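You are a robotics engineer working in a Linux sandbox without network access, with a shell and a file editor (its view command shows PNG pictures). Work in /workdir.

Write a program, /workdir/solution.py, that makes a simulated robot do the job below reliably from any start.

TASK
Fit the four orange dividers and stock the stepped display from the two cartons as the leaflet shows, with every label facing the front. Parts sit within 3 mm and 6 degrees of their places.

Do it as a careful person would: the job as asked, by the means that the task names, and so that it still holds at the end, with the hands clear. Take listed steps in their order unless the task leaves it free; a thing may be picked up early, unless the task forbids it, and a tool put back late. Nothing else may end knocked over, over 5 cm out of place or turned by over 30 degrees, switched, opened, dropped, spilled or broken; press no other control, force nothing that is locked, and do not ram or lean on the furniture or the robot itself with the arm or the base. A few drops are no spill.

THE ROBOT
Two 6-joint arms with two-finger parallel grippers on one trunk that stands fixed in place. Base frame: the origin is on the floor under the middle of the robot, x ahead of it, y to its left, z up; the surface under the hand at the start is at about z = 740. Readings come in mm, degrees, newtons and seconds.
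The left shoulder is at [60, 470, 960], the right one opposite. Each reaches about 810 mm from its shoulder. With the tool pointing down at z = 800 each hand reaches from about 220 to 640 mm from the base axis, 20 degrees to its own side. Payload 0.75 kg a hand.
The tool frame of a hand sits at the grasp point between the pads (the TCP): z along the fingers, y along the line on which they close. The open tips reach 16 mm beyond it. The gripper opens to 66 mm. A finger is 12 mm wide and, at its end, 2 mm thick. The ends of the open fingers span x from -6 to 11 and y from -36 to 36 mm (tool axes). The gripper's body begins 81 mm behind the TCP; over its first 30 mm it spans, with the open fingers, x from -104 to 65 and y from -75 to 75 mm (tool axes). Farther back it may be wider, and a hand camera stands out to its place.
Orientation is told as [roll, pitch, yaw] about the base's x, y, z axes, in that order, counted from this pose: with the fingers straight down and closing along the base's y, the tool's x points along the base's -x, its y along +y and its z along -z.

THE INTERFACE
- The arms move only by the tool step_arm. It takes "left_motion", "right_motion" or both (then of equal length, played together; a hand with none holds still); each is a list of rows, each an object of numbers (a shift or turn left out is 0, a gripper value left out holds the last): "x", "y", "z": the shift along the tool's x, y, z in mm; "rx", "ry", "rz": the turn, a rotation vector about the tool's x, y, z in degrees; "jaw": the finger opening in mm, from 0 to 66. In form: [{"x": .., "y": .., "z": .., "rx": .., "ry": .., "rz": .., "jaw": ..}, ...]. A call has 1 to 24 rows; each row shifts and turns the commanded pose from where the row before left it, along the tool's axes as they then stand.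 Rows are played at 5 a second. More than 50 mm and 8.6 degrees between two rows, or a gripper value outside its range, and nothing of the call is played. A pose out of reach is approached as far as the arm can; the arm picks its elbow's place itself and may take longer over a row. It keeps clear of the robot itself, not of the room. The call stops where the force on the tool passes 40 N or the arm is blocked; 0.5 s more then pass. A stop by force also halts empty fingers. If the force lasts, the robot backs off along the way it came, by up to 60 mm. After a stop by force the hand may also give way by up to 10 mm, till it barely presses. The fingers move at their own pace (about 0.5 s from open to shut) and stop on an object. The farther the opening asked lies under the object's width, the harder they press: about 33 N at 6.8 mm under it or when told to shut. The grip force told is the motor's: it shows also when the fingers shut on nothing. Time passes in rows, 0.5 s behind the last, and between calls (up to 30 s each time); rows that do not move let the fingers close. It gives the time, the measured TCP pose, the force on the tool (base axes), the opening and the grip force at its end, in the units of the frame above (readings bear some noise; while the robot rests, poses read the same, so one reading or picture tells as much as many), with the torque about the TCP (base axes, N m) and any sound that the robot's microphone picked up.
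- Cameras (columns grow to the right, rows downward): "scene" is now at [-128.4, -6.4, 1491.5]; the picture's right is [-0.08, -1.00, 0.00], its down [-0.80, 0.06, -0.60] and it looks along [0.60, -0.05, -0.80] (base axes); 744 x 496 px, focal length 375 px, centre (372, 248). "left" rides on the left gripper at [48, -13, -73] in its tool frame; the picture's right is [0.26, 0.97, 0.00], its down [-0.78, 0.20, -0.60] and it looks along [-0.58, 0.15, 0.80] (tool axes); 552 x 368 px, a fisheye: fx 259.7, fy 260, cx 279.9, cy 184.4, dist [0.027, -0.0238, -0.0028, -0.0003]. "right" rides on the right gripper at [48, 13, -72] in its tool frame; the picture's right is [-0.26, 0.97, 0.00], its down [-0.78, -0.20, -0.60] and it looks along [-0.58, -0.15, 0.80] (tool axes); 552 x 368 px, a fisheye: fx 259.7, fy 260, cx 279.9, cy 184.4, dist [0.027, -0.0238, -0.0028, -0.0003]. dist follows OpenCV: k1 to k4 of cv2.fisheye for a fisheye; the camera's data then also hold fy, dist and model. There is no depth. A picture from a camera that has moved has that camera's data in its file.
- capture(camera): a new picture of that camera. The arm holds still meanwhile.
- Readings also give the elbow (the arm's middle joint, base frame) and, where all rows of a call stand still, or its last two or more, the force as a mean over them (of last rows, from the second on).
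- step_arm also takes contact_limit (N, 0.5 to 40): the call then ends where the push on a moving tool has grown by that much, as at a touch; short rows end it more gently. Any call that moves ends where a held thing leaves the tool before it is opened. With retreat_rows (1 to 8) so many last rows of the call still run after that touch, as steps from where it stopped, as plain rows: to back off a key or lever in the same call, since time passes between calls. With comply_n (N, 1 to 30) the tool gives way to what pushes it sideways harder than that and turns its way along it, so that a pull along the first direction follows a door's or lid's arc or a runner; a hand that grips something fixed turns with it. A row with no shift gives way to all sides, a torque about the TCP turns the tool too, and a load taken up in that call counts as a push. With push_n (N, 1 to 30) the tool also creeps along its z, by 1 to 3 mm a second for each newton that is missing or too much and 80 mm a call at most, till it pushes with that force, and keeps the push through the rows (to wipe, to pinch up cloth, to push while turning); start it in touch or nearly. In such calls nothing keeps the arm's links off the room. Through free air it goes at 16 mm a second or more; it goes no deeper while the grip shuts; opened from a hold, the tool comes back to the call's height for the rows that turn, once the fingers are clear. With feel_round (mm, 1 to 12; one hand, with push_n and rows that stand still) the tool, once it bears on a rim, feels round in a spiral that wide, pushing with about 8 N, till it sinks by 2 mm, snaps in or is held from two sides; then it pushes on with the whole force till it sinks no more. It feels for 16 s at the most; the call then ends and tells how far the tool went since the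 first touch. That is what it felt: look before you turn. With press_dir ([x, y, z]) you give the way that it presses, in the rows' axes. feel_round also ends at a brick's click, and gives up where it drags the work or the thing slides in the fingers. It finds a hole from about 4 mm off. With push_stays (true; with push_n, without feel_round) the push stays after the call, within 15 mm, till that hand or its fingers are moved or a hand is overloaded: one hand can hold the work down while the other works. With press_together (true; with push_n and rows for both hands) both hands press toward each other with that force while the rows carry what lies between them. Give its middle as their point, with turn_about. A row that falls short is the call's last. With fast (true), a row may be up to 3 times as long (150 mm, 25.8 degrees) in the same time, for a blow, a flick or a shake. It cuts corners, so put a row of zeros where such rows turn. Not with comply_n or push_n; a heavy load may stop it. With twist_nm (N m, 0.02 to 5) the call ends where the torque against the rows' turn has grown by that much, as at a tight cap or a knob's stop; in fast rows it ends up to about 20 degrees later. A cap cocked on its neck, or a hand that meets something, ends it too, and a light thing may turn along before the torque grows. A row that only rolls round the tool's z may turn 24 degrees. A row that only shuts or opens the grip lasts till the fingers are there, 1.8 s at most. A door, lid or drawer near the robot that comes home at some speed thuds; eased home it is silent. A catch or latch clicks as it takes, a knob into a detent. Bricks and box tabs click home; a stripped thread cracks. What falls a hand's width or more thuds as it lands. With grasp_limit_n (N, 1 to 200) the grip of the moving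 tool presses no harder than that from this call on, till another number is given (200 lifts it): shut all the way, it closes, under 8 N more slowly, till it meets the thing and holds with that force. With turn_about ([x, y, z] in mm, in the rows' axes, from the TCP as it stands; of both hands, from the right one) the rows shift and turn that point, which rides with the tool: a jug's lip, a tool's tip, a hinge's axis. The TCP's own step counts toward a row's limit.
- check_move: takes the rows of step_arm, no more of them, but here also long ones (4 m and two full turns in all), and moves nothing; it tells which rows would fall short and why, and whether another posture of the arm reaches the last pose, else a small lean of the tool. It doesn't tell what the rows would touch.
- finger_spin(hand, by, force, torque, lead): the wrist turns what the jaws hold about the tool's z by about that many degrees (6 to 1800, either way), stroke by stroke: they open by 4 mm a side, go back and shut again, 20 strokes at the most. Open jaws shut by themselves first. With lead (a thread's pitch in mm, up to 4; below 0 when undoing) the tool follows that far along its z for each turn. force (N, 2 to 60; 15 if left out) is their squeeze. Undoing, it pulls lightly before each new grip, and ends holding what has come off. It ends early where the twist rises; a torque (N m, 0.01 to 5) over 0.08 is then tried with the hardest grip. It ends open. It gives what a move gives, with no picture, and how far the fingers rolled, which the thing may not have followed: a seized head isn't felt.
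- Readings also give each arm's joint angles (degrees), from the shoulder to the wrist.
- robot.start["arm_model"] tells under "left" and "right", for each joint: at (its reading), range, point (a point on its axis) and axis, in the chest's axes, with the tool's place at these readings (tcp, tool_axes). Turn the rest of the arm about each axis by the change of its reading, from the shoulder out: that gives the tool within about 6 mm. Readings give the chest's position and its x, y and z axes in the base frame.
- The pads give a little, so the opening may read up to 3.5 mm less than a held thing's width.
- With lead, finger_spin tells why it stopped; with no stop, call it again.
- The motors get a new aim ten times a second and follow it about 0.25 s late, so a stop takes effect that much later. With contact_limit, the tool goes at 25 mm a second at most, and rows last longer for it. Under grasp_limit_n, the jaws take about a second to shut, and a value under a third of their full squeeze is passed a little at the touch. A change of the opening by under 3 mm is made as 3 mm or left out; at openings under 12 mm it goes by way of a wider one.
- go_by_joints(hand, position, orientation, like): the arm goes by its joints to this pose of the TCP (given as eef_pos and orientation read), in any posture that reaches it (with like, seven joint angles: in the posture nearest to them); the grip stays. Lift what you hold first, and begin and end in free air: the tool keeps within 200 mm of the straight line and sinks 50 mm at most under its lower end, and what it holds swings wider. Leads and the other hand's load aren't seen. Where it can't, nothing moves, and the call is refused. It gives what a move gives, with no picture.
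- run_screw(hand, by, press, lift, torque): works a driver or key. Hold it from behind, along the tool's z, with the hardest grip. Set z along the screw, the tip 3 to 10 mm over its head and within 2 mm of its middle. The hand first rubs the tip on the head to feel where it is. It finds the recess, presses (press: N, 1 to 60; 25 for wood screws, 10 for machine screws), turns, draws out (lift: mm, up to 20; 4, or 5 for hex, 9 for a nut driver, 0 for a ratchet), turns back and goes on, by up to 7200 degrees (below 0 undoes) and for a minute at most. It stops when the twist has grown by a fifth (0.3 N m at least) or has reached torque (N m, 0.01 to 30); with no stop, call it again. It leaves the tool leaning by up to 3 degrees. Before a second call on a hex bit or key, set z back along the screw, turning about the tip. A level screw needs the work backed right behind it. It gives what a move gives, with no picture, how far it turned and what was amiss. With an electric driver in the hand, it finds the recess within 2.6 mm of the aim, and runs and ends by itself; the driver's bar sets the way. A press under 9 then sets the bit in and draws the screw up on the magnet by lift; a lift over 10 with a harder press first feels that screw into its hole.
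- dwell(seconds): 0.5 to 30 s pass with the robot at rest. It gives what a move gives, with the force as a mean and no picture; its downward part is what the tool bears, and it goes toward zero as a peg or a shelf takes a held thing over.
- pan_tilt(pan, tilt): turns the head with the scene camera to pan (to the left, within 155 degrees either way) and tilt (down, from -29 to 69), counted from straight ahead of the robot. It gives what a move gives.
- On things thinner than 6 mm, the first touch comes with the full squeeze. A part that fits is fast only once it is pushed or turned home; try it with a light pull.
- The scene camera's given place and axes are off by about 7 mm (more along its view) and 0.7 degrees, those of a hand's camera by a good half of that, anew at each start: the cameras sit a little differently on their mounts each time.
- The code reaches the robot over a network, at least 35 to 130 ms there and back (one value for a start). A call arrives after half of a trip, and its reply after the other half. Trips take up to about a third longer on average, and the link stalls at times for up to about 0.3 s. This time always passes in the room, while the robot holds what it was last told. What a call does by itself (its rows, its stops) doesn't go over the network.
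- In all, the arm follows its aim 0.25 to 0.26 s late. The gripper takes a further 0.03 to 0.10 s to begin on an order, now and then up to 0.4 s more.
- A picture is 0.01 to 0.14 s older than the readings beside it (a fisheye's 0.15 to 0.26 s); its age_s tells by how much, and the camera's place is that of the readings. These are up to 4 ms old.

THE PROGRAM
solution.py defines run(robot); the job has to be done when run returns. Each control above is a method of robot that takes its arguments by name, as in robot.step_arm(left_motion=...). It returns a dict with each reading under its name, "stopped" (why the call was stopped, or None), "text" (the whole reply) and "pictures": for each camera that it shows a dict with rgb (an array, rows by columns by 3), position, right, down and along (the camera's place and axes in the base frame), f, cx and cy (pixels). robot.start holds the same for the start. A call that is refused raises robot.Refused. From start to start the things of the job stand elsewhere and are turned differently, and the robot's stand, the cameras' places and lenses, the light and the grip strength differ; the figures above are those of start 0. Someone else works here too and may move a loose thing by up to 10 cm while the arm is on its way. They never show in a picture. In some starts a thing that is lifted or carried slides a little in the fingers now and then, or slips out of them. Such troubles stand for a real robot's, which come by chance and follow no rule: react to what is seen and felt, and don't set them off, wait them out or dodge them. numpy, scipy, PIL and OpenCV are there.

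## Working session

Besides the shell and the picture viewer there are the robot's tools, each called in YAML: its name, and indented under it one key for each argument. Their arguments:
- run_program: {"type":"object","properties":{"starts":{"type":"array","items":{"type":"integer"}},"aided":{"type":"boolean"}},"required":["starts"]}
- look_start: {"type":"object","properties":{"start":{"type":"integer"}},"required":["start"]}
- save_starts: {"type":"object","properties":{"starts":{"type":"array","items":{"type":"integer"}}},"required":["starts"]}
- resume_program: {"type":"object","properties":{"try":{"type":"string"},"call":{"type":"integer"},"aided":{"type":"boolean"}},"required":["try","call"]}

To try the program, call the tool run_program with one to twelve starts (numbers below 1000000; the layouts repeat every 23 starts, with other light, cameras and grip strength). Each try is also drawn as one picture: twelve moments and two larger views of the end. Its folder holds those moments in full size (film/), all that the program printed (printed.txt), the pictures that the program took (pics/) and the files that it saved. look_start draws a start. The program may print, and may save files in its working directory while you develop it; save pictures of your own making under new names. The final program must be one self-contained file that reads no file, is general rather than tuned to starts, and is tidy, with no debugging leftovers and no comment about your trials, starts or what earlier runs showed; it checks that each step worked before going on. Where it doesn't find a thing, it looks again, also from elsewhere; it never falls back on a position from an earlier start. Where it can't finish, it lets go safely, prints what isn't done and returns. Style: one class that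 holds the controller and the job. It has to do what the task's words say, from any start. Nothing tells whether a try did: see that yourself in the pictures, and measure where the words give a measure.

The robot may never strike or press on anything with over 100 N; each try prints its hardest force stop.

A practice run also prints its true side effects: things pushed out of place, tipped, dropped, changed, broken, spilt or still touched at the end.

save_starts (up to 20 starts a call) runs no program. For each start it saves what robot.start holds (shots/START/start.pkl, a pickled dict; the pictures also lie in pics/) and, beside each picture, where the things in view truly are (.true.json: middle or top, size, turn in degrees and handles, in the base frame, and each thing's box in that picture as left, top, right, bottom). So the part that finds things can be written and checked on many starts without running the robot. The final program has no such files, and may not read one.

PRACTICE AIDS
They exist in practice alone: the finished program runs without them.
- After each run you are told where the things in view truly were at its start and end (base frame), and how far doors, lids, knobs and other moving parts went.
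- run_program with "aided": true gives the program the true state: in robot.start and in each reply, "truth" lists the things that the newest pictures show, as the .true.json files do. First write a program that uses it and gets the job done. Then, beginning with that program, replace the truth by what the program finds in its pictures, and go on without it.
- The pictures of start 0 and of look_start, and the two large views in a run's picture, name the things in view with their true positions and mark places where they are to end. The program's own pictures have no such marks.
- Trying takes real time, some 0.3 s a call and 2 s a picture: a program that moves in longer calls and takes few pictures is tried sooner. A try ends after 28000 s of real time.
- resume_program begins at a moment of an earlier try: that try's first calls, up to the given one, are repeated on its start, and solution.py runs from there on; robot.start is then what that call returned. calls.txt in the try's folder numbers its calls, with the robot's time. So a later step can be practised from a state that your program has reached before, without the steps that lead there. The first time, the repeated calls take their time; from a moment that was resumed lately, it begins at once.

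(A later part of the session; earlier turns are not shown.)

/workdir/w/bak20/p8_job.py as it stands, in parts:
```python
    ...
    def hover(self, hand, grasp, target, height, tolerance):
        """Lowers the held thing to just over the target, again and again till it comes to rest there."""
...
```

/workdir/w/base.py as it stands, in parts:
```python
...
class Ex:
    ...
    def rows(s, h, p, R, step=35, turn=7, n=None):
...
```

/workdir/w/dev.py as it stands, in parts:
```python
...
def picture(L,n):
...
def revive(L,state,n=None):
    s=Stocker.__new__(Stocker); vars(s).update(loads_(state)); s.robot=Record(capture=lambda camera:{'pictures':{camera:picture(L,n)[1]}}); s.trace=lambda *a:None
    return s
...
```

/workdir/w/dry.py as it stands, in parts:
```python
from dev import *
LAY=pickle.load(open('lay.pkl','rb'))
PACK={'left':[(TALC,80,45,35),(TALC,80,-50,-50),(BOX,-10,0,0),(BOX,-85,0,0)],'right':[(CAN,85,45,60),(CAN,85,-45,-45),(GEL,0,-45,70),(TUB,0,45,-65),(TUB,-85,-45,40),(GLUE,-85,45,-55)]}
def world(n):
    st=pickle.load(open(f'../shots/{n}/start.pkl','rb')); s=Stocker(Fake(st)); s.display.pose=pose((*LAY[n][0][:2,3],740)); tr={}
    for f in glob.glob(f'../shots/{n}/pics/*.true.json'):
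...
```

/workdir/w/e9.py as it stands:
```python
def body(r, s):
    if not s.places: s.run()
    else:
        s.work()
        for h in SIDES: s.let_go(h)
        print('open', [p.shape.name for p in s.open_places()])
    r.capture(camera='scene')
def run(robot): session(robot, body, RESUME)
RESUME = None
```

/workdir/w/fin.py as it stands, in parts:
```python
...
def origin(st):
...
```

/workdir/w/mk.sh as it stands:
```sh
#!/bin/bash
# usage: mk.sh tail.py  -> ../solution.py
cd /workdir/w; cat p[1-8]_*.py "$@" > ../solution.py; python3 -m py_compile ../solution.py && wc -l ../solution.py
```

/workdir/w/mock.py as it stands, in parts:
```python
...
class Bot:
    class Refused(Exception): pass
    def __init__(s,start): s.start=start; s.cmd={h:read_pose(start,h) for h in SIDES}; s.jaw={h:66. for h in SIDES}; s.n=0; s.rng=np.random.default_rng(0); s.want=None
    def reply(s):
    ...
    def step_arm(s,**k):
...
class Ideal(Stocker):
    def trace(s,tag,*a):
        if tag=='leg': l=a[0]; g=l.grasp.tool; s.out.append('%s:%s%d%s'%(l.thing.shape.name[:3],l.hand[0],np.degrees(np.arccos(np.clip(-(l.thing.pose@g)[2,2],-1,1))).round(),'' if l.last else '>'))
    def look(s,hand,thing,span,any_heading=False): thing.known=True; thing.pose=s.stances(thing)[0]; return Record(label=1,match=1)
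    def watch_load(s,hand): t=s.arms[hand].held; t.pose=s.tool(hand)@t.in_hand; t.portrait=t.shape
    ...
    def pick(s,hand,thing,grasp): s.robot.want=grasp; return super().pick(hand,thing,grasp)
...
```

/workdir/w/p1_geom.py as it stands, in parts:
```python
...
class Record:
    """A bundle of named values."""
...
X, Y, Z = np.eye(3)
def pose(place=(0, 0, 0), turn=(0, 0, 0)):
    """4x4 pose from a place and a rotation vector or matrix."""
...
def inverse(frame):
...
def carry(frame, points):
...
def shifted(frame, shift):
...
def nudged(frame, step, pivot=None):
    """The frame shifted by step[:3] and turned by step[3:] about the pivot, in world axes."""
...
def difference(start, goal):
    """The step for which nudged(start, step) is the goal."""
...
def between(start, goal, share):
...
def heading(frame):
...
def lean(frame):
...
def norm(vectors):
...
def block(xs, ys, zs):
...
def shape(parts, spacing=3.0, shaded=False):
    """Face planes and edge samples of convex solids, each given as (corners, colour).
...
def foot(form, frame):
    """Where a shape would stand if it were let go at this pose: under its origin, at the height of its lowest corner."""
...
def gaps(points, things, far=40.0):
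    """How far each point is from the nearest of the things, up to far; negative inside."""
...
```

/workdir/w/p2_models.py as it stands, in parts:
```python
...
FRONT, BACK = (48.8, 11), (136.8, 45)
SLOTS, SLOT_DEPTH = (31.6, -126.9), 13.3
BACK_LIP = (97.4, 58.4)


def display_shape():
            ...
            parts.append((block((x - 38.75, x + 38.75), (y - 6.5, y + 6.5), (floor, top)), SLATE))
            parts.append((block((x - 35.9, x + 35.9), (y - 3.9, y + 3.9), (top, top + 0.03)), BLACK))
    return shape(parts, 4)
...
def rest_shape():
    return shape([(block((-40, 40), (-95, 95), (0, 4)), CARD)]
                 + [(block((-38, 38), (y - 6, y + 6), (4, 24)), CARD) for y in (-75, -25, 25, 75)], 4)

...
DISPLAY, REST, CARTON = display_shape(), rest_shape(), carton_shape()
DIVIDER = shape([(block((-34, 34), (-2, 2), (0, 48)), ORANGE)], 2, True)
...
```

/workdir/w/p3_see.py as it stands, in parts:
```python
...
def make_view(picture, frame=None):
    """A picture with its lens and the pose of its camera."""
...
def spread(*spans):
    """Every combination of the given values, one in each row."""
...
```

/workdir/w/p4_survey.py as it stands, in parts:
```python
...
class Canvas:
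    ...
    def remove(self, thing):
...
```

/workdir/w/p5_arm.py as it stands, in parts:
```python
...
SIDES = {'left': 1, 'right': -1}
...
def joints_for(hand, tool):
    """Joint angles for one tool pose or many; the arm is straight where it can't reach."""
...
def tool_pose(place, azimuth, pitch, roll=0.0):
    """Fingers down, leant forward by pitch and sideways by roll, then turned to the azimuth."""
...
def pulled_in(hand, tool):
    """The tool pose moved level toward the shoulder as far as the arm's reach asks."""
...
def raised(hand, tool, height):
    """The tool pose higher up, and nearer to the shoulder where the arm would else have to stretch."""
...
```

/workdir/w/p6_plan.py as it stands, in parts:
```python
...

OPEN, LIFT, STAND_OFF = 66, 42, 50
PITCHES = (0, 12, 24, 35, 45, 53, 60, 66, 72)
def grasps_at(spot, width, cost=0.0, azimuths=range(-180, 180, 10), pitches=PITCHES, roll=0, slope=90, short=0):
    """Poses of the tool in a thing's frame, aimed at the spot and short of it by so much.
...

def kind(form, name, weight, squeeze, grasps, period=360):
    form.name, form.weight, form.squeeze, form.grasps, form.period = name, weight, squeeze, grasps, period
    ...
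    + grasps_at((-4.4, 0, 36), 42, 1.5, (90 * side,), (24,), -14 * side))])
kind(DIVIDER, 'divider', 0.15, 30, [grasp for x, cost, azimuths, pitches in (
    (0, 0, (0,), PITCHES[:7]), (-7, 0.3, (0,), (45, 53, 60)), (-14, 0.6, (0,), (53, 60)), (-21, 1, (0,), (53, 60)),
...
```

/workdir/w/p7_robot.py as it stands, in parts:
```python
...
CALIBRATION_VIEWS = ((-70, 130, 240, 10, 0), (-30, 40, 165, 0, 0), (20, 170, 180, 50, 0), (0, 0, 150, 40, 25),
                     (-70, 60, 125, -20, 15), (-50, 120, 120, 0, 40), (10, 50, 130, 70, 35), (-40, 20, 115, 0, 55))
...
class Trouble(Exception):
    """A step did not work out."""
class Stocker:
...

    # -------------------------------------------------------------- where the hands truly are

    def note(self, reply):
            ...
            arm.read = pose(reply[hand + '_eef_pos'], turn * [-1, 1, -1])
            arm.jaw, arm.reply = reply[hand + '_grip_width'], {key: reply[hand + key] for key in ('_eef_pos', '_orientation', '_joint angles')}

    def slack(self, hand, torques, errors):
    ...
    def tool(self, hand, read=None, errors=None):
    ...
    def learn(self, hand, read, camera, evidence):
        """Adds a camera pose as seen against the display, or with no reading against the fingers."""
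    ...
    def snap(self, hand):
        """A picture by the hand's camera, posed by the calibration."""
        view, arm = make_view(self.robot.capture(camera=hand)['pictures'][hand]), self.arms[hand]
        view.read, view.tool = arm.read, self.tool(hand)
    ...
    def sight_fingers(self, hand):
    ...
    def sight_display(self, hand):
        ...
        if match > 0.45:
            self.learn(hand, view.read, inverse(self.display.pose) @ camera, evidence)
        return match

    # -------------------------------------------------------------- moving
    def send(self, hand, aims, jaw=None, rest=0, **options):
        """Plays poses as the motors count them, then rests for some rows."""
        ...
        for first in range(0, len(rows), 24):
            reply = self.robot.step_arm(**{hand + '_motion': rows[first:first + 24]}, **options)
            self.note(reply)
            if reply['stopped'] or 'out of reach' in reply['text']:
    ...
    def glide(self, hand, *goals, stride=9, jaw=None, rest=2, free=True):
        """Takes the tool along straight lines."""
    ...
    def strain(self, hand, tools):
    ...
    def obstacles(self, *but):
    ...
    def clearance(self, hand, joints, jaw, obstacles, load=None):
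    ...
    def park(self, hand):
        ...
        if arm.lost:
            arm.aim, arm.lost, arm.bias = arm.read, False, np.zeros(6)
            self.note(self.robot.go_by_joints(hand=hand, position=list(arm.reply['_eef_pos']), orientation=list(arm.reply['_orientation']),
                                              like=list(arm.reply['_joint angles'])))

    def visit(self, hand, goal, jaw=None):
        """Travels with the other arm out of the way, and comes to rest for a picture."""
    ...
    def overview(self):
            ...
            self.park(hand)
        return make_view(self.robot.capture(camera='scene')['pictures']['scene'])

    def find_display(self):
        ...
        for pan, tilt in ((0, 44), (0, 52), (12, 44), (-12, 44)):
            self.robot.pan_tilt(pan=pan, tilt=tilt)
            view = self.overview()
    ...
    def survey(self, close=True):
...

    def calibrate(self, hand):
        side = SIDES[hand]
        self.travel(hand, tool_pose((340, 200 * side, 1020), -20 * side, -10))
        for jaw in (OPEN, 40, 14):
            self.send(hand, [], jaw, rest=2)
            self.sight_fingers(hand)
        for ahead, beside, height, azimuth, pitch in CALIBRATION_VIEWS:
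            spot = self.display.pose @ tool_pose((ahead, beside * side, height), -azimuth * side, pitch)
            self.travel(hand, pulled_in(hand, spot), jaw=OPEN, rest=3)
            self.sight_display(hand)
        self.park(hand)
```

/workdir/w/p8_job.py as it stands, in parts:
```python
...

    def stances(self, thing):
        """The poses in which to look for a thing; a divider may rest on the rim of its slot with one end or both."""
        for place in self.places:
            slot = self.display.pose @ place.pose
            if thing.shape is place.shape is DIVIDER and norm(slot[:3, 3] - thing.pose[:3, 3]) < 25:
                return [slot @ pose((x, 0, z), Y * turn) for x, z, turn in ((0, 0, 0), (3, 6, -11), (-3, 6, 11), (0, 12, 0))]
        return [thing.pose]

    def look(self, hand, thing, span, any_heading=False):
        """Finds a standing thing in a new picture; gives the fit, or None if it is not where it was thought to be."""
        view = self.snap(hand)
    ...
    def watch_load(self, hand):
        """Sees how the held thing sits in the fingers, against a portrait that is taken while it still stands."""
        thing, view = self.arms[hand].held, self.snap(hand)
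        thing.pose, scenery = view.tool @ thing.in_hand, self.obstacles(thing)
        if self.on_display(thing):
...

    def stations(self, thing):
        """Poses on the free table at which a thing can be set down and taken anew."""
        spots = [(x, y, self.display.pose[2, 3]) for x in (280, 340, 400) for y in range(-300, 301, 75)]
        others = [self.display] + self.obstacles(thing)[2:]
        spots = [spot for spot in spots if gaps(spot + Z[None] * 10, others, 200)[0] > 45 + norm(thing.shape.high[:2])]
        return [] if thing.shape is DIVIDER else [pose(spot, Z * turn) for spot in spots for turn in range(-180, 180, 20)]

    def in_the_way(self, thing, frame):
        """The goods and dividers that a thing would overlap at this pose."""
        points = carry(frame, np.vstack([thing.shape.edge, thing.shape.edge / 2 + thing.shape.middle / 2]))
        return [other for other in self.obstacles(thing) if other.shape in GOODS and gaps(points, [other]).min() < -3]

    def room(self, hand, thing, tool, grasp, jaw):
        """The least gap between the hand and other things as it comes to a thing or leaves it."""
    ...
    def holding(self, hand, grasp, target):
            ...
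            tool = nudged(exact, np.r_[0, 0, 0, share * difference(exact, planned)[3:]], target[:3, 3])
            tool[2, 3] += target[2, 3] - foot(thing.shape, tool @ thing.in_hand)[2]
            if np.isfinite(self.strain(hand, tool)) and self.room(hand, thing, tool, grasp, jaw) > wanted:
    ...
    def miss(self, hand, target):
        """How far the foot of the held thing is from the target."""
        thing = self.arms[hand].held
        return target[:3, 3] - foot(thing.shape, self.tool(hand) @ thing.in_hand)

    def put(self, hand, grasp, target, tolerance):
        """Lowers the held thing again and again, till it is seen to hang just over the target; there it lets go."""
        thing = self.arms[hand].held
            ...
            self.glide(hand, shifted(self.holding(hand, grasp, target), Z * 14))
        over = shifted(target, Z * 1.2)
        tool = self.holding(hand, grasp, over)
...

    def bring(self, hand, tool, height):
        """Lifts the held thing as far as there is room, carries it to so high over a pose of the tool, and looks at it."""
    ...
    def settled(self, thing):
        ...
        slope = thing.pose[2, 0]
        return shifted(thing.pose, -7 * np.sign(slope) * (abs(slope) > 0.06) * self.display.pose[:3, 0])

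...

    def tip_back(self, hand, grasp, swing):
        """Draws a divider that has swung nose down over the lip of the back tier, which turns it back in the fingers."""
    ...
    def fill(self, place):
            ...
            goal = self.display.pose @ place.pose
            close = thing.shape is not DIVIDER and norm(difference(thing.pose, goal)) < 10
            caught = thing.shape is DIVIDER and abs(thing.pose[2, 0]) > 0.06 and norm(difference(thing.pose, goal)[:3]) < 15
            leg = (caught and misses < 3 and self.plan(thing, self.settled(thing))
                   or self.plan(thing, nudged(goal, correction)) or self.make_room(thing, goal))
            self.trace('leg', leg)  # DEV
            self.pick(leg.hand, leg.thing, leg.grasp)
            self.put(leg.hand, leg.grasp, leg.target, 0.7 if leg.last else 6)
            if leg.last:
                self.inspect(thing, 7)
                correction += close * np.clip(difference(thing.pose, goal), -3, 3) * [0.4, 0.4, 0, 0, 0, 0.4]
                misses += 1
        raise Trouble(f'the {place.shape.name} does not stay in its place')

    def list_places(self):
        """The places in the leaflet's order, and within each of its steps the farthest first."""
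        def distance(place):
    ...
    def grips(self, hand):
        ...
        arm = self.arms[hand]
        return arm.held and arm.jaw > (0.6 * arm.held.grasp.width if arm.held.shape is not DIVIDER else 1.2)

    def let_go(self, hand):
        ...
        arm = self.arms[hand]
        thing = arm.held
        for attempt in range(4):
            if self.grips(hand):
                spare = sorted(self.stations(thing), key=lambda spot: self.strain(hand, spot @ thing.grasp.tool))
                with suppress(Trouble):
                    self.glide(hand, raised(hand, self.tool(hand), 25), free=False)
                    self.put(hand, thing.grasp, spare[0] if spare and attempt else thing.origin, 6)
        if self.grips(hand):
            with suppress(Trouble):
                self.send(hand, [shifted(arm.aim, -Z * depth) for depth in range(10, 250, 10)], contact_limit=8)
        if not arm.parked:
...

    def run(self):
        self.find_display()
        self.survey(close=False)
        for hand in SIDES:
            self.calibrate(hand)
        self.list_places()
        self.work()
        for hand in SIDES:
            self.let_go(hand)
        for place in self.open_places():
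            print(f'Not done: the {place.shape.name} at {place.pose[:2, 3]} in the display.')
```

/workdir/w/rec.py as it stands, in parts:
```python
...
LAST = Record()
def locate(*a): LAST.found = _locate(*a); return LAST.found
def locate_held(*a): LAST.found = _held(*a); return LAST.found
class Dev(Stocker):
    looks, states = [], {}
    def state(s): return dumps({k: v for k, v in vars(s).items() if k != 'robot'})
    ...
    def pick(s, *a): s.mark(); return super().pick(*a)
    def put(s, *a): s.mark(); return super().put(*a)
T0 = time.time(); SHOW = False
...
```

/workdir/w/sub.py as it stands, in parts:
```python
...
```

```bash
cd /workdir/w; export OMP_NUM_THREADS=1 OPENBLAS_NUM_THREADS=1
cat > ed.py <<'E'
from sub import *
cut('p8_job.py','    def stations(self, thing):','    def in_the_way(',
'''    def stations(self, thing):
        """Poses at which a thing can be set down and taken anew: on the free table, or for a divider in its rest."""
        if thing.shape is DIVIDER:
            rests = [other for other in self.things if other.shape is REST]
            slots = [thing.pose @ pose(Y * REST_PITCH * count) for count in (-3, -2, -1, 1, 2, 3)]
            return [slot for slot in slots if gaps(carry(slot, X * [[-25], [25]]), rests).max() < 8
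                    and gaps(carry(slot, DIVIDER.middle[None]), self.obstacles(thing, *rests))[0] > 15]
        spots = [(x, y, self.display.pose[2, 3]) for x in (280, 340, 400) for y in range(-300, 301, 75)]
        others = [self.display] + self.obstacles(thing)[2:]
        spots = [spot for spot in spots if gaps(spot + Z[None] * 10, others, 200)[0] > 45 + norm(thing.shape.high[:2])]
        return [pose(spot, Z * turn) for spot in spots for turn in range(-180, 180, 20)]

''')
sub('p2_models.py','''BACK_LIP = (97.4, 58.4)''','''BACK_LIP = (97.4, 58.4)
REST_PITCH = 50''')
sub('p2_models.py','for y in (-75, -25, 25, 75)], 4)','for y in REST_PITCH * np.arange(-1.5, 2)], 4)')
sub('p8_job.py','(abs(slope) > 0.06) * self.display.pose[:3, 0])','(abs(slope) > 0.06) * thing.pose[:3, 0] * [1, 1, 0])')
sub('p8_job.py','''        thing, view = self.arms[hand].held, self.snap(hand)
        thing.pose, scenery''','''        if not self.grips(hand):
            raise Trouble(f'the {hand} hand has lost its load')
        thing, view = self.arms[hand].held, self.snap(hand)
        thing.pose, scenery''')
sub('p8_job.py','''        thing = arm.held
        for attempt in range(4):
            if self.grips(hand):
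''','''        thing = arm.held
        for attempt in range(4 if thing else 0):
            self.send(hand, [], rest=8)
            if self.grips(hand):
''')
sub('p8_job.py','''        if self.grips(hand):
            with suppress(Trouble):
                self.send(hand, [shifted(arm.aim''','''        if arm.held and arm.jaw > SHUT:
            with suppress(Trouble):
                self.send(hand, [shifted(arm.aim''')
sub('p8_job.py','is not DIVIDER else 1.2)','is not DIVIDER else SHUT)')
sub('p6_plan.py','OPEN, LIFT, STAND_OFF = 66, 42, 50','OPEN, SHUT, LIFT, STAND_OFF = 66, 1.2, 42, 50')
sub('p8_job.py','''        for attempt in range(4 if thing else 0):
            self.send(hand, [], rest=8)
            if self.grips(hand):
                spare = sorted(self.stations(thing), key=lambda spot: self.strain(hand, spot @ thing.grasp.tool))
                with suppress(Trouble):
                    self.glide(hand, raised(hand, self.tool(hand), 25), free=False)
                    self.put(hand, thing.grasp, spare[0] if spare and attempt else thing.origin, 6)
''','''        for attempt in range(4):
            with suppress(Trouble):
                if arm.held:
                    self.send(hand, [], rest=8)
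                if self.grips(hand):
                    spare = sorted(self.stations(thing), key=lambda spot: self.strain(hand, spot @ thing.grasp.tool))
                    self.glide(hand, raised(hand, self.tool(hand), 25), free=False)
                    self.put(hand, thing.grasp, spare[0] if spare and attempt else thing.origin, 6)
''')
sub('p7_robot.py','''            reply = self.robot.step_arm(**{hand + '_motion': rows[first:first + 24]}, **options)
''','''            reply = self.call('step_arm', **{hand + '_motion': rows[first:first + 24]}, **options)
''')
sub('p7_robot.py','''    # -------------------------------------------------------------- where the hands truly are
''','''    def call(self, control, **arguments):
        try:
            return getattr(self.robot, control)(**arguments)
        except self.robot.Refused as refusal:
            raise Trouble(f'{control} was refused: {refusal}') from refusal

    # -------------------------------------------------------------- where the hands truly are
''')
sub('p7_robot.py',"make_view(self.robot.capture(camera=hand)['pictures'][hand])","make_view(self.call('capture', camera=hand)['pictures'][hand])")
sub('p7_robot.py',"self.robot.capture(camera='scene')","self.call('capture', camera='scene')")
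sub('p7_robot.py',"self.robot.pan_tilt(pan=pan, tilt=tilt)","self.call('pan_tilt', pan=pan, tilt=tilt)")
cut('p7_robot.py',"            arm.aim, arm.lost, arm.bias = arm.read, False","    def visit(",
"""            arm.aim, arm.lost, arm.bias = arm.read, False, np.zeros(6)
            self.note(self.call('go_by_joints', hand=hand, **arm.posture))

""")
sub('p7_robot.py',"""            arm.jaw, arm.reply = reply[hand + '_grip_width'], {key: reply[hand + key] for key in ('_eef_pos', '_orientation', '_joint angles')}
""","""            arm.jaw = reply[hand + '_grip_width']
            arm.posture = {name: list(reply[f'{hand}_{key}']) for name, key in (
                ('position', 'eef_pos'), ('orientation', 'orientation'), ('like', 'joint angles'))}
""")
sub('rec.py','''def locate(*a): LAST.found = _locate(*a); return LAST.found''','''def locate(*a):
    f = _locate(*a)
    if getattr(LAST, 'view', None) is not a[0] or f.match > LAST.found.match: LAST.found = f
    LAST.view = a[0]; return f''')
sub('dev.py',"s.robot=Record(capture=lambda camera:{'pictures':{camera:picture(L,n)[1]}})","s.robot=Record(Refused=KeyError,capture=lambda camera:{'pictures':{camera:picture(L,n)[1]}})")
E
python3 ed.py; python3 - <<'E'
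from dry import *
s=world(18); t=[t for t in s.things if t.shape is DIVIDER]; print([x.pose[:3,3] for x in t]); s.things.remove(t[3]); s.things.remove(t[2])
for x in t[:2]: print([f[:3,3] for f in s.stations(x)])
E
```

```text
[array([430., 124., 748.]), array([412.,  78., 748.]), array([394.,  31., 748.]), array([376., -15., 748.])]
[array([376.24, -16.04, 748.  ]), array([394.16,  30.64, 748.  ])]
[array([376.16, -15.36, 748.  ]), array([394.08,  31.32, 748.  ])]
```

```bash
cd /workdir/w; export OMP_NUM_THREADS=1 OPENBLAS_NUM_THREADS=1
cat > ed.py <<'E'
from sub import *
sub('p8_job.py','rests).max() < 8','rests).max() < 12')
cut('p8_job.py','    def stances(self, thing):','    def look(',
'''    def stances(self, thing):
        """The poses in which to look for a thing; a divider may rest on the rim of its slot with one end or both."""
        for place in self.places:
            slot = self.display.pose @ place.pose
            off = carry(inverse(slot), thing.pose[:3, 3])
            if thing.shape is place.shape is DIVIDER and norm(off) < 42:
                return [slot, slot @ pose((off[0], 0, SLOT_DEPTH - 1))] + [perched(slot, x) for x in (3, -3, -14, -SHORT)]
        return [thing.pose]

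''')
sub('p6_plan.py','''def kind(form''','''def perched(slot, offset):
    """The pose of a divider so far off along its slot that it has one end in it and the other over the rim."""
    slope = SLOT_DEPTH / (70 - abs(offset))
    return slot @ pose((offset, 0, DIVIDER.high[0] * slope), -Y * np.sign(offset) * np.degrees(np.arcsin(slope)))


def kind(form''')
sub('p6_plan.py','OPEN, SHUT, LIFT, STAND_OFF = 66, 1.2, 42, 50','''OPEN, SHUT, FINGERTIP, LIFT, STAND_OFF = 66, 1.2, 17, 42, 50
# A divider whose slot is too far away is set down so much short of it, tips in and is pushed home.
SHORT = 26''')
cut('p8_job.py','    def put(self, hand','        over = shifted(target',
'''    def put(self, hand, grasp, target, tolerance=6):
        """Lowers the held thing again and again, till it is seen to hang just over the target; there it lets go."""
        thing = self.arms[hand].held
        if norm(difference(self.tool(hand) @ thing.in_hand, target)) > 10:
            self.bring(hand, target @ grasp.tool, LIFT)
            self.glide(hand, shifted(self.holding(hand, grasp, target), Z * 14))
''')
sub('p8_job.py','''        thing = self.arms[hand].held
        for _ in range(3):
            self.bring(hand''','''        thing = self.arms[hand].held
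        if lean(target) > 3 and norm(difference(self.tool(hand) @ thing.in_hand, target)) < 10:
            return self.shove(hand, grasp, target)
        for _ in range(3):
            self.bring(hand''')
sub('p8_job.py','''    def tip_back(self''','''    def push(self, thing, slot):
        """Pushes a divider that has its far end in the slot home with the shut fingers; false if they have no room."""
        edge, ways = np.array([-DIVIDER.high[0], 0, 26]), []
        start = carry(inverse(slot), thing.pose[:3, 3])[0] - 12
        for hand in SIDES:
            for azimuth, pitch, spin in spread(range(-30, 31, 6), range(25, 66, 8), (-90, -55, 55, 90)):
                tools = np.array([slot @ tool_pose(edge + step, azimuth, pitch) @ pose(-FINGERTIP * Z, Z * spin)
                                  for step in ((start - 15, 0, 20), (start, 0, 0), (5, 0, 0))])
                ways.append((self.strain(hand, tools).max() + abs(azimuth) / 15 - abs(spin) / 100, hand, tools))
        for cost, hand, tools in sorted(ways, key=lambda way: way[0]):
            gaps_left = (self.clearance(hand, joints, 0, self.obstacles(thing)) for joints in joints_for(hand, tools))
            if np.isfinite(cost) and min(gaps_left) > 5:
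                self.visit(hand, tools[0], 0)
                for _ in range(6):
                    self.glide(hand, between(tools[1], tools[0], 0.3), tools[1], stride=5)
                    if norm(difference(self.tool(hand), tools[1])[1:3]) < 2:
                        break
                self.glide(hand, tools[2], stride=2.5, free=False)
                self.glide(hand, tools[1], tools[0], free=False)
                return True
        return False

    def tip_back(self''')
cut('p8_job.py','''            close = thing.shape is not DIVIDER and norm''','''            if leg.last:
                self.inspect(thing, 7)''','''            close = thing.shape is not DIVIDER and norm(difference(thing.pose, goal)) < 10
            caught = thing.shape is DIVIDER and abs(thing.pose[2, 0]) > 0.06 and norm(difference(thing.pose, goal)[:3]) < 42
            if caught and thing.pose[2, 0] < 0 and self.push(thing, goal):
                self.inspect(thing, 7)
                continue
            leg = caught and misses < 3 and self.plan(thing, self.settled(thing)) or self.plan(thing, nudged(goal, correction))
            short = not leg and thing.shape is DIVIDER and self.plan(thing, goal @ pose((-SHORT, 0, SLOT_DEPTH)))
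            leg = leg or short or self.make_room(thing, goal)
            self.trace('leg', leg)  # DEV
            self.pick(leg.hand, leg.thing, leg.grasp)
            if leg.thing.shape is DIVIDER and not (short and leg.last):
                self.insert(leg.hand, leg.grasp, leg.target)
            else:
                self.put(leg.hand, leg.grasp, leg.target, 0.7 if leg.last else 6)
''')
sub('p8_job.py','''                    self.put(hand, thing.grasp, spare[0] if spare and attempt else thing.origin, 6)''',
'''                    set_down = self.insert if thing.shape is DIVIDER else self.put
                    set_down(hand, thing.grasp, spare[0] if spare and attempt else thing.origin)''')
cut('p8_job.py','    def run(self):',None,'''    def run(self):
        try:
            self.find_display()
            self.survey(close=False)
            for hand in SIDES:
                self.calibrate(hand)
            self.list_places()
            self.work()
        except Trouble as trouble:
            print(f'Giving up with nothing done: {trouble}.')
        for hand in SIDES:
            try:
                self.let_go(hand)
            except Trouble as trouble:
                print(f'The {hand} hand may not be clear: {trouble}.')
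        for place in self.open_places():
            print(f'Not done: the {place.shape.name} at {place.pose[:2, 3]} in the display.')
''')
cut('p7_robot.py','    def calibrate(self, hand):',None,'''    def calibrate(self, hand):
        """Learns an arm's errors from views of its own fingers and of the display; views that fail are taken again."""
        side, views = SIDES[hand], list(CALIBRATION_VIEWS)
        self.travel(hand, tool_pose((340, 200 * side, 1020), -20 * side, -10))
        for jaw in (OPEN, 40, 14):
            self.send(hand, [], jaw, rest=2)
            self.sight_fingers(hand)
        for ahead, beside, height, azimuth, pitch in CALIBRATION_VIEWS * 2:
            if (ahead, beside, height, azimuth, pitch) in views:
                spot = self.display.pose @ tool_pose((ahead, beside * side, height), -azimuth * side, pitch)
                with suppress(Trouble):
                    self.travel(hand, pulled_in(hand, spot), jaw=OPEN, rest=3)
                    if self.sight_display(hand):
                        views.remove((ahead, beside, height, azimuth, pitch))
        self.park(hand)
        if len(views) > len(CALIBRATION_VIEWS) / 2:
            raise Trouble(f'the {hand} camera does not make out the display')
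''')
sub('p7_robot.py','''            self.learn(hand, view.read, inverse(self.display.pose) @ camera, evidence)
        return match
''','''            self.learn(hand, view.read, inverse(self.display.pose) @ camera, evidence)
        return match > 0.45
''')
sub('mock.py','''thing.known=True; thing.pose=s.stances(thing)[0]; return Record(label=1,match=1)''','''
        thing.known=True; st=s.stances(thing); rim=len(st)>1 and difference(st[0],thing.pose)[0]<-15 and lean(thing.pose)<3
        thing.pose=st[-1] if rim else st[0]; return Record(label=1,match=1)
    def push(s,*a): ok=super().push(*a); s.out.append('push%d'%ok); return ok''')
sub('dev.py','''    def __init__(s,start): s.start=start''','''    Refused=KeyError
    def __init__(s,start): s.start=start''')
E
python3 ed.py; python3 mock.py "(2,18)"; python3 - <<'E'
from dry import *
s=world(2); s.list_places(); p=s.places[0]; goal=s.display.pose@p.pose; print(goal[:3,3])
for d in (14,18,22,26,29):
  for t in [t for t in s.things if t.shape is DIVIDER][1:3]:
    l=s.plan(t,goal@pose((-d,0,SLOT_DEPTH)))
    if l: g=l.grasp.tool; print(d,l.hand,l.last,round(l.cost,1),carry(g,l.grasp.contact),np.degrees(np.arccos(-g[2,2])).round(),heading(g@pose(turn=Y*180)).round(1))
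E
```

```text
Looking again: the divider cannot be brought to its place.
Looking again: the divider cannot be brought to its place.
Looking again: the divider cannot be brought to its place.
Looking again: the divider cannot be brought to its place.
Looking again: the divider cannot be brought to its place.
2 div:r45 div:r53 div:r24 tal:l72 can:r24> can:r60 tal:l53 can:r24> can:r45 gel:r35 too:l24> too:l28 too:l12> too:l28 tub:r35 tub:r24 glu:r24 | open ['divider'] calls 297 38s
18 div:r53 div:l45 div:r24 div:l24 can:r24> can:r53 can:r24> can:l45 gel:r35 tal:l35 tal:l24 too:l14 too:l14 tub:r35 tub:r45 glu:r24 | open [] calls 292 36s
[702.8  -21.49 785.  ]
```

```bash
cd /workdir/w; export OMP_NUM_THREADS=1 OPENBLAS_NUM_THREADS=1; python3 - <<'E'
from dry import *
print({n:LAY[n][0][:2,3].round() for n in range(23)})
s=world(2); s.display.pose=pose((562.2,-50,740)); s.list_places(); p=s.places[0]; goal=s.display.pose@p.pose; print(goal[:3,3])
for d in (14,18,22,26,29,32,35):
  f=goal@pose((-d,0,SLOT_DEPTH))
  ok=[(carry(g.tool,g.contact)[0].round(),np.degrees(np.arccos(-g.tool[2,2])).round(),heading(g.tool@pose(turn=Y*180)).round(1),np.isfinite(s.strain('right',f@T)).astype(int).tolist()) for g,T in zip(DIVIDER.grasps,DIVIDER.tools) if np.isfinite(s.strain('right',f@g.tool))]
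  print(d,[tuple(map(float,o[:3]))+(o[3],) for o in ok])
print([(t.pose[:3,3],round(heading(t.pose))) for t in s.things if t.shape is DIVIDER])
for t in [t for t in s.things if t.shape is DIVIDER]:
    print([(float(carry(g.tool,g.contact)[0].round()),int(np.degrees(np.arccos(-g.tool[2,2])).round()),round(float(s.room('right',t,t.pose@g.tool,g,15)))) for g,T in zip(DIVIDER.grasps,DIVIDER.tools) if np.isfinite(s.strain('right',t.pose@T)).all() and g.cost>1.5])
E
```

```text
{0: array([513.,   2.]), 1: array([513.,  -0.]), 2: array([566., -53.]), 3: array([509., -84.]), 4: array([514., -48.]), 5: array([513.,  -2.]), 6: array([513.,  -0.]), 7: array([514.,  -1.]), 8: array([512.,   1.]), 9: array([513.,   1.]), 10: array([509.,  -0.]), 11: array([514.,  51.]), 12: array([511., -50.]), 13: array([513.,   0.]), 14: array([511.,  -0.]), 15: array([513.,   2.]), 16: array([514., 100.]), 17: array([514.,   0.]), 18: array([517.,  64.]), 19: array([512.,  -0.]), 20: array([523., -93.]), 21: array([513.,  53.]), 22: array([513.,   0.])}
[699.  -18.4 785. ]
14 []
18 []
22 []
26 []
29 []
32 [(-30.0, 62.0, 2.5, [1, 1, 1])]
35 [(-30.0, 56.0, 2.5, [1, 1, 1]), (-30.0, 62.0, 2.5, [1, 1, 1])]
[(array([433.,  83., 748.]), 21), (array([451.,  36., 748.]), 21), (array([469., -10., 748.]), 21), (array([487., -57., 748.]), 21)]
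[(-21.0, 53, 9), (-21.0, 60, 9), (-27.0, 56, 9), (-27.0, 62, 9), (-27.0, 45, 9), (-27.0, 50, 9), (-27.0, 72, -17), (-27.0, 56, 9), (-27.0, 62, 9), (-27.0, 56, 9), (-27.0, 62, 9), (-30.0, 56, 9), (-30.0, 62, 9), (-30.0, 56, 9), (-30.0, 62, 9)]
[(-21.0, 53, 9), (-21.0, 60, 9), (-27.0, 56, 9), (-27.0, 62, 9), (-27.0, 45, 9), (-27.0, 50, 9), (-27.0, 72, -12), (-27.0, 56, 9), (-27.0, 62, 9), (-27.0, 56, 9), (-27.0, 62, 9), (-30.0, 56, 9), (-30.0, 62, 9), (-30.0, 56, 9), (-30.0, 62, 9)]
[(-21.0, 53, 9), (-21.0, 60, 9), (-27.0, 56, 9), (-27.0, 62, 9), (-27.0, 45, 9), (-27.0, 50, 9), (-27.0, 72, 0), (-27.0, 56, 9), (-27.0, 62, 9), (-27.0, 56, 9), (-27.0, 62, 9), (-30.0, 56, 9), (-30.0, 62, 9), (-30.0, 56, 9), (-30.0, 62, 9)]
[(-21.0, 53, 9), (-21.0, 60, 9), (-27.0, 56, 9), (-27.0, 62, 9), (-27.0, 45, 9), (-27.0, 50, 9), (-27.0, 56, 9), (-27.0, 62, 9), (-27.0, 56, 9), (-27.0, 62, 9), (-30.0, 56, 9), (-30.0, 62, 9), (-30.0, 56, 9), (-30.0, 62, 9)]
```

```bash
cd /workdir/w; export OMP_NUM_THREADS=1 OPENBLAS_NUM_THREADS=1; python3 - <<'E'
from dry import *
s=world(2); s.display.pose=pose((562.2,-50,740)); s.list_places(); p=s.places[0]; goal=s.display.pose@p.pose
print([ (j['range']) for j in s.robot.start['arm_model']['right']['joints']] if 'joints' in s.robot.start['arm_model']['right'] else s.robot.start['arm_model']['right'].keys())
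def target(d,tilt,roll,yaw=0):
    rim=goal@pose((-35.9,0,SLOT_DEPTH-3))
    return rim@pose(turn=Z*yaw)@pose(turn=X*roll)@pose(3*Z,Y*tilt)@pose(X*(35.9-d))
for tilt in (0,6,10):
 for roll in (0,5,8):
  out=[]
  for x,z,pitch in ((-27,32,56),(-27,32,62),(-27,32,67),(-27,40,62),(-27,40,67),(-21,32,60)):
    g=grasps_at((x,0,z),4,0,(0,),(pitch,),slope=30,short=14)[0]
    out.append(next((d for d in range(0,70) if np.isfinite(s.strain('right',target(d,tilt,roll)@g.tool))),99))
  print(tilt,roll,out)
t=[t for t in s.things if t.shape is DIVIDER]
for z,pitch in ((32,64),(32,67),(40,67),(40,70),(40,73)):
    g=grasps_at((-27,0,z),4,0,(0,),(pitch,),slope=30,short=14)[0]; print(z,pitch,[(round(float(s.strain('right',x.pose@g.tool)),1),round(float(s.room('right',x,x.pose@g.tool,g,15)))) for x in t])
E
```

```text
dict_keys(['at', 'range', 'point', 'axis', 'slides', 'tcp', 'tool_axes'])
0 0 [47, 42, 42, 39, 38, 49]
0 5 [32, 29, 30, 25, 26, 35]
0 8 [23, 21, 24, 17, 19, 28]
6 0 [58, 49, 45, 48, 43, 58]
6 5 [42, 34, 31, 32, 29, 42]
6 8 [32, 26, 24, 24, 21, 34]
10 0 [68, 57, 50, 57, 49, 66]
10 5 [51, 41, 35, 40, 34, 49]
10 8 [41, 32, 27, 31, 26, 40]
32 64 [(0.4, 5), (0.6, 9), (0.9, 9), (1.5, 9)]
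32 67 [(0.5, 1), (0.7, 4), (1.1, 8), (1.7, 9)]
40 67 [(0.4, 3), (0.7, 9), (1.1, 16), (1.7, 17)]
40 70 [(0.5, -2), (0.8, 2), (1.2, 4), (1.9, 15)]
40 73 [(0.6, -14), (0.9, -8), (1.4, 1), (inf, 10)]
```

```bash
cd /workdir/w; export OMP_NUM_THREADS=1 OPENBLAS_NUM_THREADS=1
cat > ed.py <<'E'
from sub import *
sub('p6_plan.py','''def kind(form''','''def dipped(slot, roll):
    """The pose of a divider that is held short of a slot, with its far end dipping in and leaning toward the nearer arm."""
    rim = slot @ pose((-SLOT_END, 0, SLOT_DEPTH - 3), -X * roll * np.sign(slot[1, 3]))
    return rim @ pose(3 * Z, 8 * Y) @ pose((SLOT_END - SHORT) * X)


def kind(form''')
sub('p6_plan.py','slope = SLOT_DEPTH / (70 - abs(offset))','slope = SLOT_DEPTH / (SLOT_END + DIVIDER.high[0] - abs(offset))')
sub('p6_plan.py','SHORT = 26','SHORT = 27')
sub('p2_models.py','SLOTS, SLOT_DEPTH = (31.6, -126.9), 13.3','SLOTS, SLOT_DEPTH, SLOT_END = (31.6, -126.9), 13.3, 35.9')
sub('p2_models.py','block((x - 35.9, x + 35.9)','block((x - SLOT_END, x + SLOT_END)')
cut('p6_plan.py',"kind(DIVIDER, 'divider'","\nROUND =",'''kind(DIVIDER, 'divider', 0.15, 30, [grasp for x, z, cost, azimuths, pitches in (
    (0, 32, 0, (0,), PITCHES[:7]), (-7, 32, 0.3, (0,), (45, 53, 60)), (-14, 32, 0.6, (0,), (53, 60)),
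    (-21, 32, 1, (0,), (53, 60)), (-27, 32, 2, (0,), (56, 62)), (-27, 32, 9, (0,), (45, 50)),
    (-27, 32, 4, (-1.5, 1.5), (56, 62)), (-27, 40, 4, (0,), (62, 67)))
    for grasp in grasps_at((x, 0, z), 4, cost, azimuths, pitches, slope=30, short=14)], 180)
''')
sub('p8_job.py',"tool[2, 3] += target[2, 3] - foot(thing.shape, tool @ thing.in_hand)[2]","tool[2, 3] += foot(thing.shape, target)[2] - foot(thing.shape, tool @ thing.in_hand)[2]")
sub('p8_job.py',"return target[:3, 3] - foot(thing.shape, self.tool(hand) @ thing.in_hand)","return foot(thing.shape, target) - foot(thing.shape, self.tool(hand) @ thing.in_hand)")
cut('p8_job.py','    def put(self, hand','    def bring(',
'''    def hover(self, hand, grasp, target, tolerance):
        """Lowers the held thing again and again, till it is seen to hang just over the target."""
        thing, over = self.arms[hand].held, shifted(target, Z * 1.2)
        if norm(difference(self.tool(hand) @ thing.in_hand, target)) > 10:
            self.bring(hand, target @ grasp.tool, LIFT)
            self.glide(hand, shifted(self.holding(hand, grasp, target), Z * 14))
        tool = self.holding(hand, grasp, over)

        def within(slack):
            miss = self.miss(hand, over)
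            self.trace('hop', miss.round(1), difference(self.tool(hand), tool)[3:].round(1))  # DEV
            return norm(miss[:2]) < tolerance + slack and abs(miss[2]) < 1.1 + tolerance / 8 + slack

        for hop in range(30):
            self.glide(hand, shifted(tool, Z * 7), tool, stride=4.6)
            if within(0.06 * hop) or hop % 4 == 3:
                self.send(hand, [], rest=1)
                self.watch_load(hand)
                if within(0.06 * hop + 0.4):
                    return
                tool = self.holding(hand, grasp, over)
        raise Trouble(f'the {thing.shape.name} cannot be set down')

    def put(self, hand, grasp, target, tolerance=6):
        self.hover(hand, grasp, target, tolerance)
        self.release(hand, grasp, target)

    def dip(self, hand, grasp, target):
        """Lowers the far end of the held divider into its slot, and lets go only if that end is seen to be in."""
        self.hover(hand, grasp, shifted(target, Z * 7), 1)
        self.glide(hand, shifted(self.tool(hand), -7 * Z), stride=3, rest=3, free=False)
        self.watch_load(hand)
        self.trace('dip', self.miss(hand, target).round(1))  # DEV
        if self.miss(hand, target)[2] < -4:
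            raise Trouble('the divider misses its slot')
        self.release(hand, grasp, target)

''')
cut('p8_job.py',"            short = not leg and","            if leg.last:\n                self.inspect",'''            dips = [] if leg or thing.shape is not DIVIDER else [self.plan(thing, dipped(goal, roll)) for roll in (5, 8, 11)]
            leg = leg or next(filter(None, dips), None) or self.make_room(thing, goal)
            self.trace('leg', leg)  # DEV
            self.pick(leg.hand, leg.thing, leg.grasp)
            if leg.thing.shape is not DIVIDER:
                self.put(leg.hand, leg.grasp, leg.target, 0.7 if leg.last else 6)
            else:
                (self.dip if leg.last and leg in dips else self.insert)(leg.hand, leg.grasp, leg.target)
''')
sub('dry.py',"s.display.pose=pose((*LAY[n][0][:2,3],740))","s.display.pose=pose((*origin(n),740))")
sub('dry.py',"from dev import *\n","from dev import *\nfrom fin import origin\n")
E
python3 ed.py; python3 mock.py "(2,)" &  python3 mock.py "(11,)"; wait
```

```text
2 div:r62 push1 div:r45 div:r53 div:r24 tal:l66 can:r24> can:r60 tal:l53 can:r24> can:r45 gel:r35 too:l24> too:l28 too:l12> too:l28 tub:r35 tub:r24 glu:r24 | open [] calls 335 39s
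11 div:r45 div:l45 div:r24 div:l24 can:r35> can:r45 can:r24> can:l45 gel:r35 tal:l35 tal:l24 too:l14 too:l12> too:l18 tub:r24 tub:r45 glu:r24 | open [] calls 318 47s
```

```bash
cd /workdir/w
sed -i "s/    def put(s, \*a): s.mark(); return super().put(\*a)/    def put(s, *a): s.mark(); return super().put(*a)\n    def insert(s, *a): s.mark(); return super().insert(*a)\n    def dip(s, *a): s.mark(); return super().dip(*a)\n    def push(s, *a): s.mark(); print('#%d push' % s.robot.n); return super().push(*a)/" rec.py; ./mk.sh rec.py e9.py
```

```text
1977 ../solution.py
```

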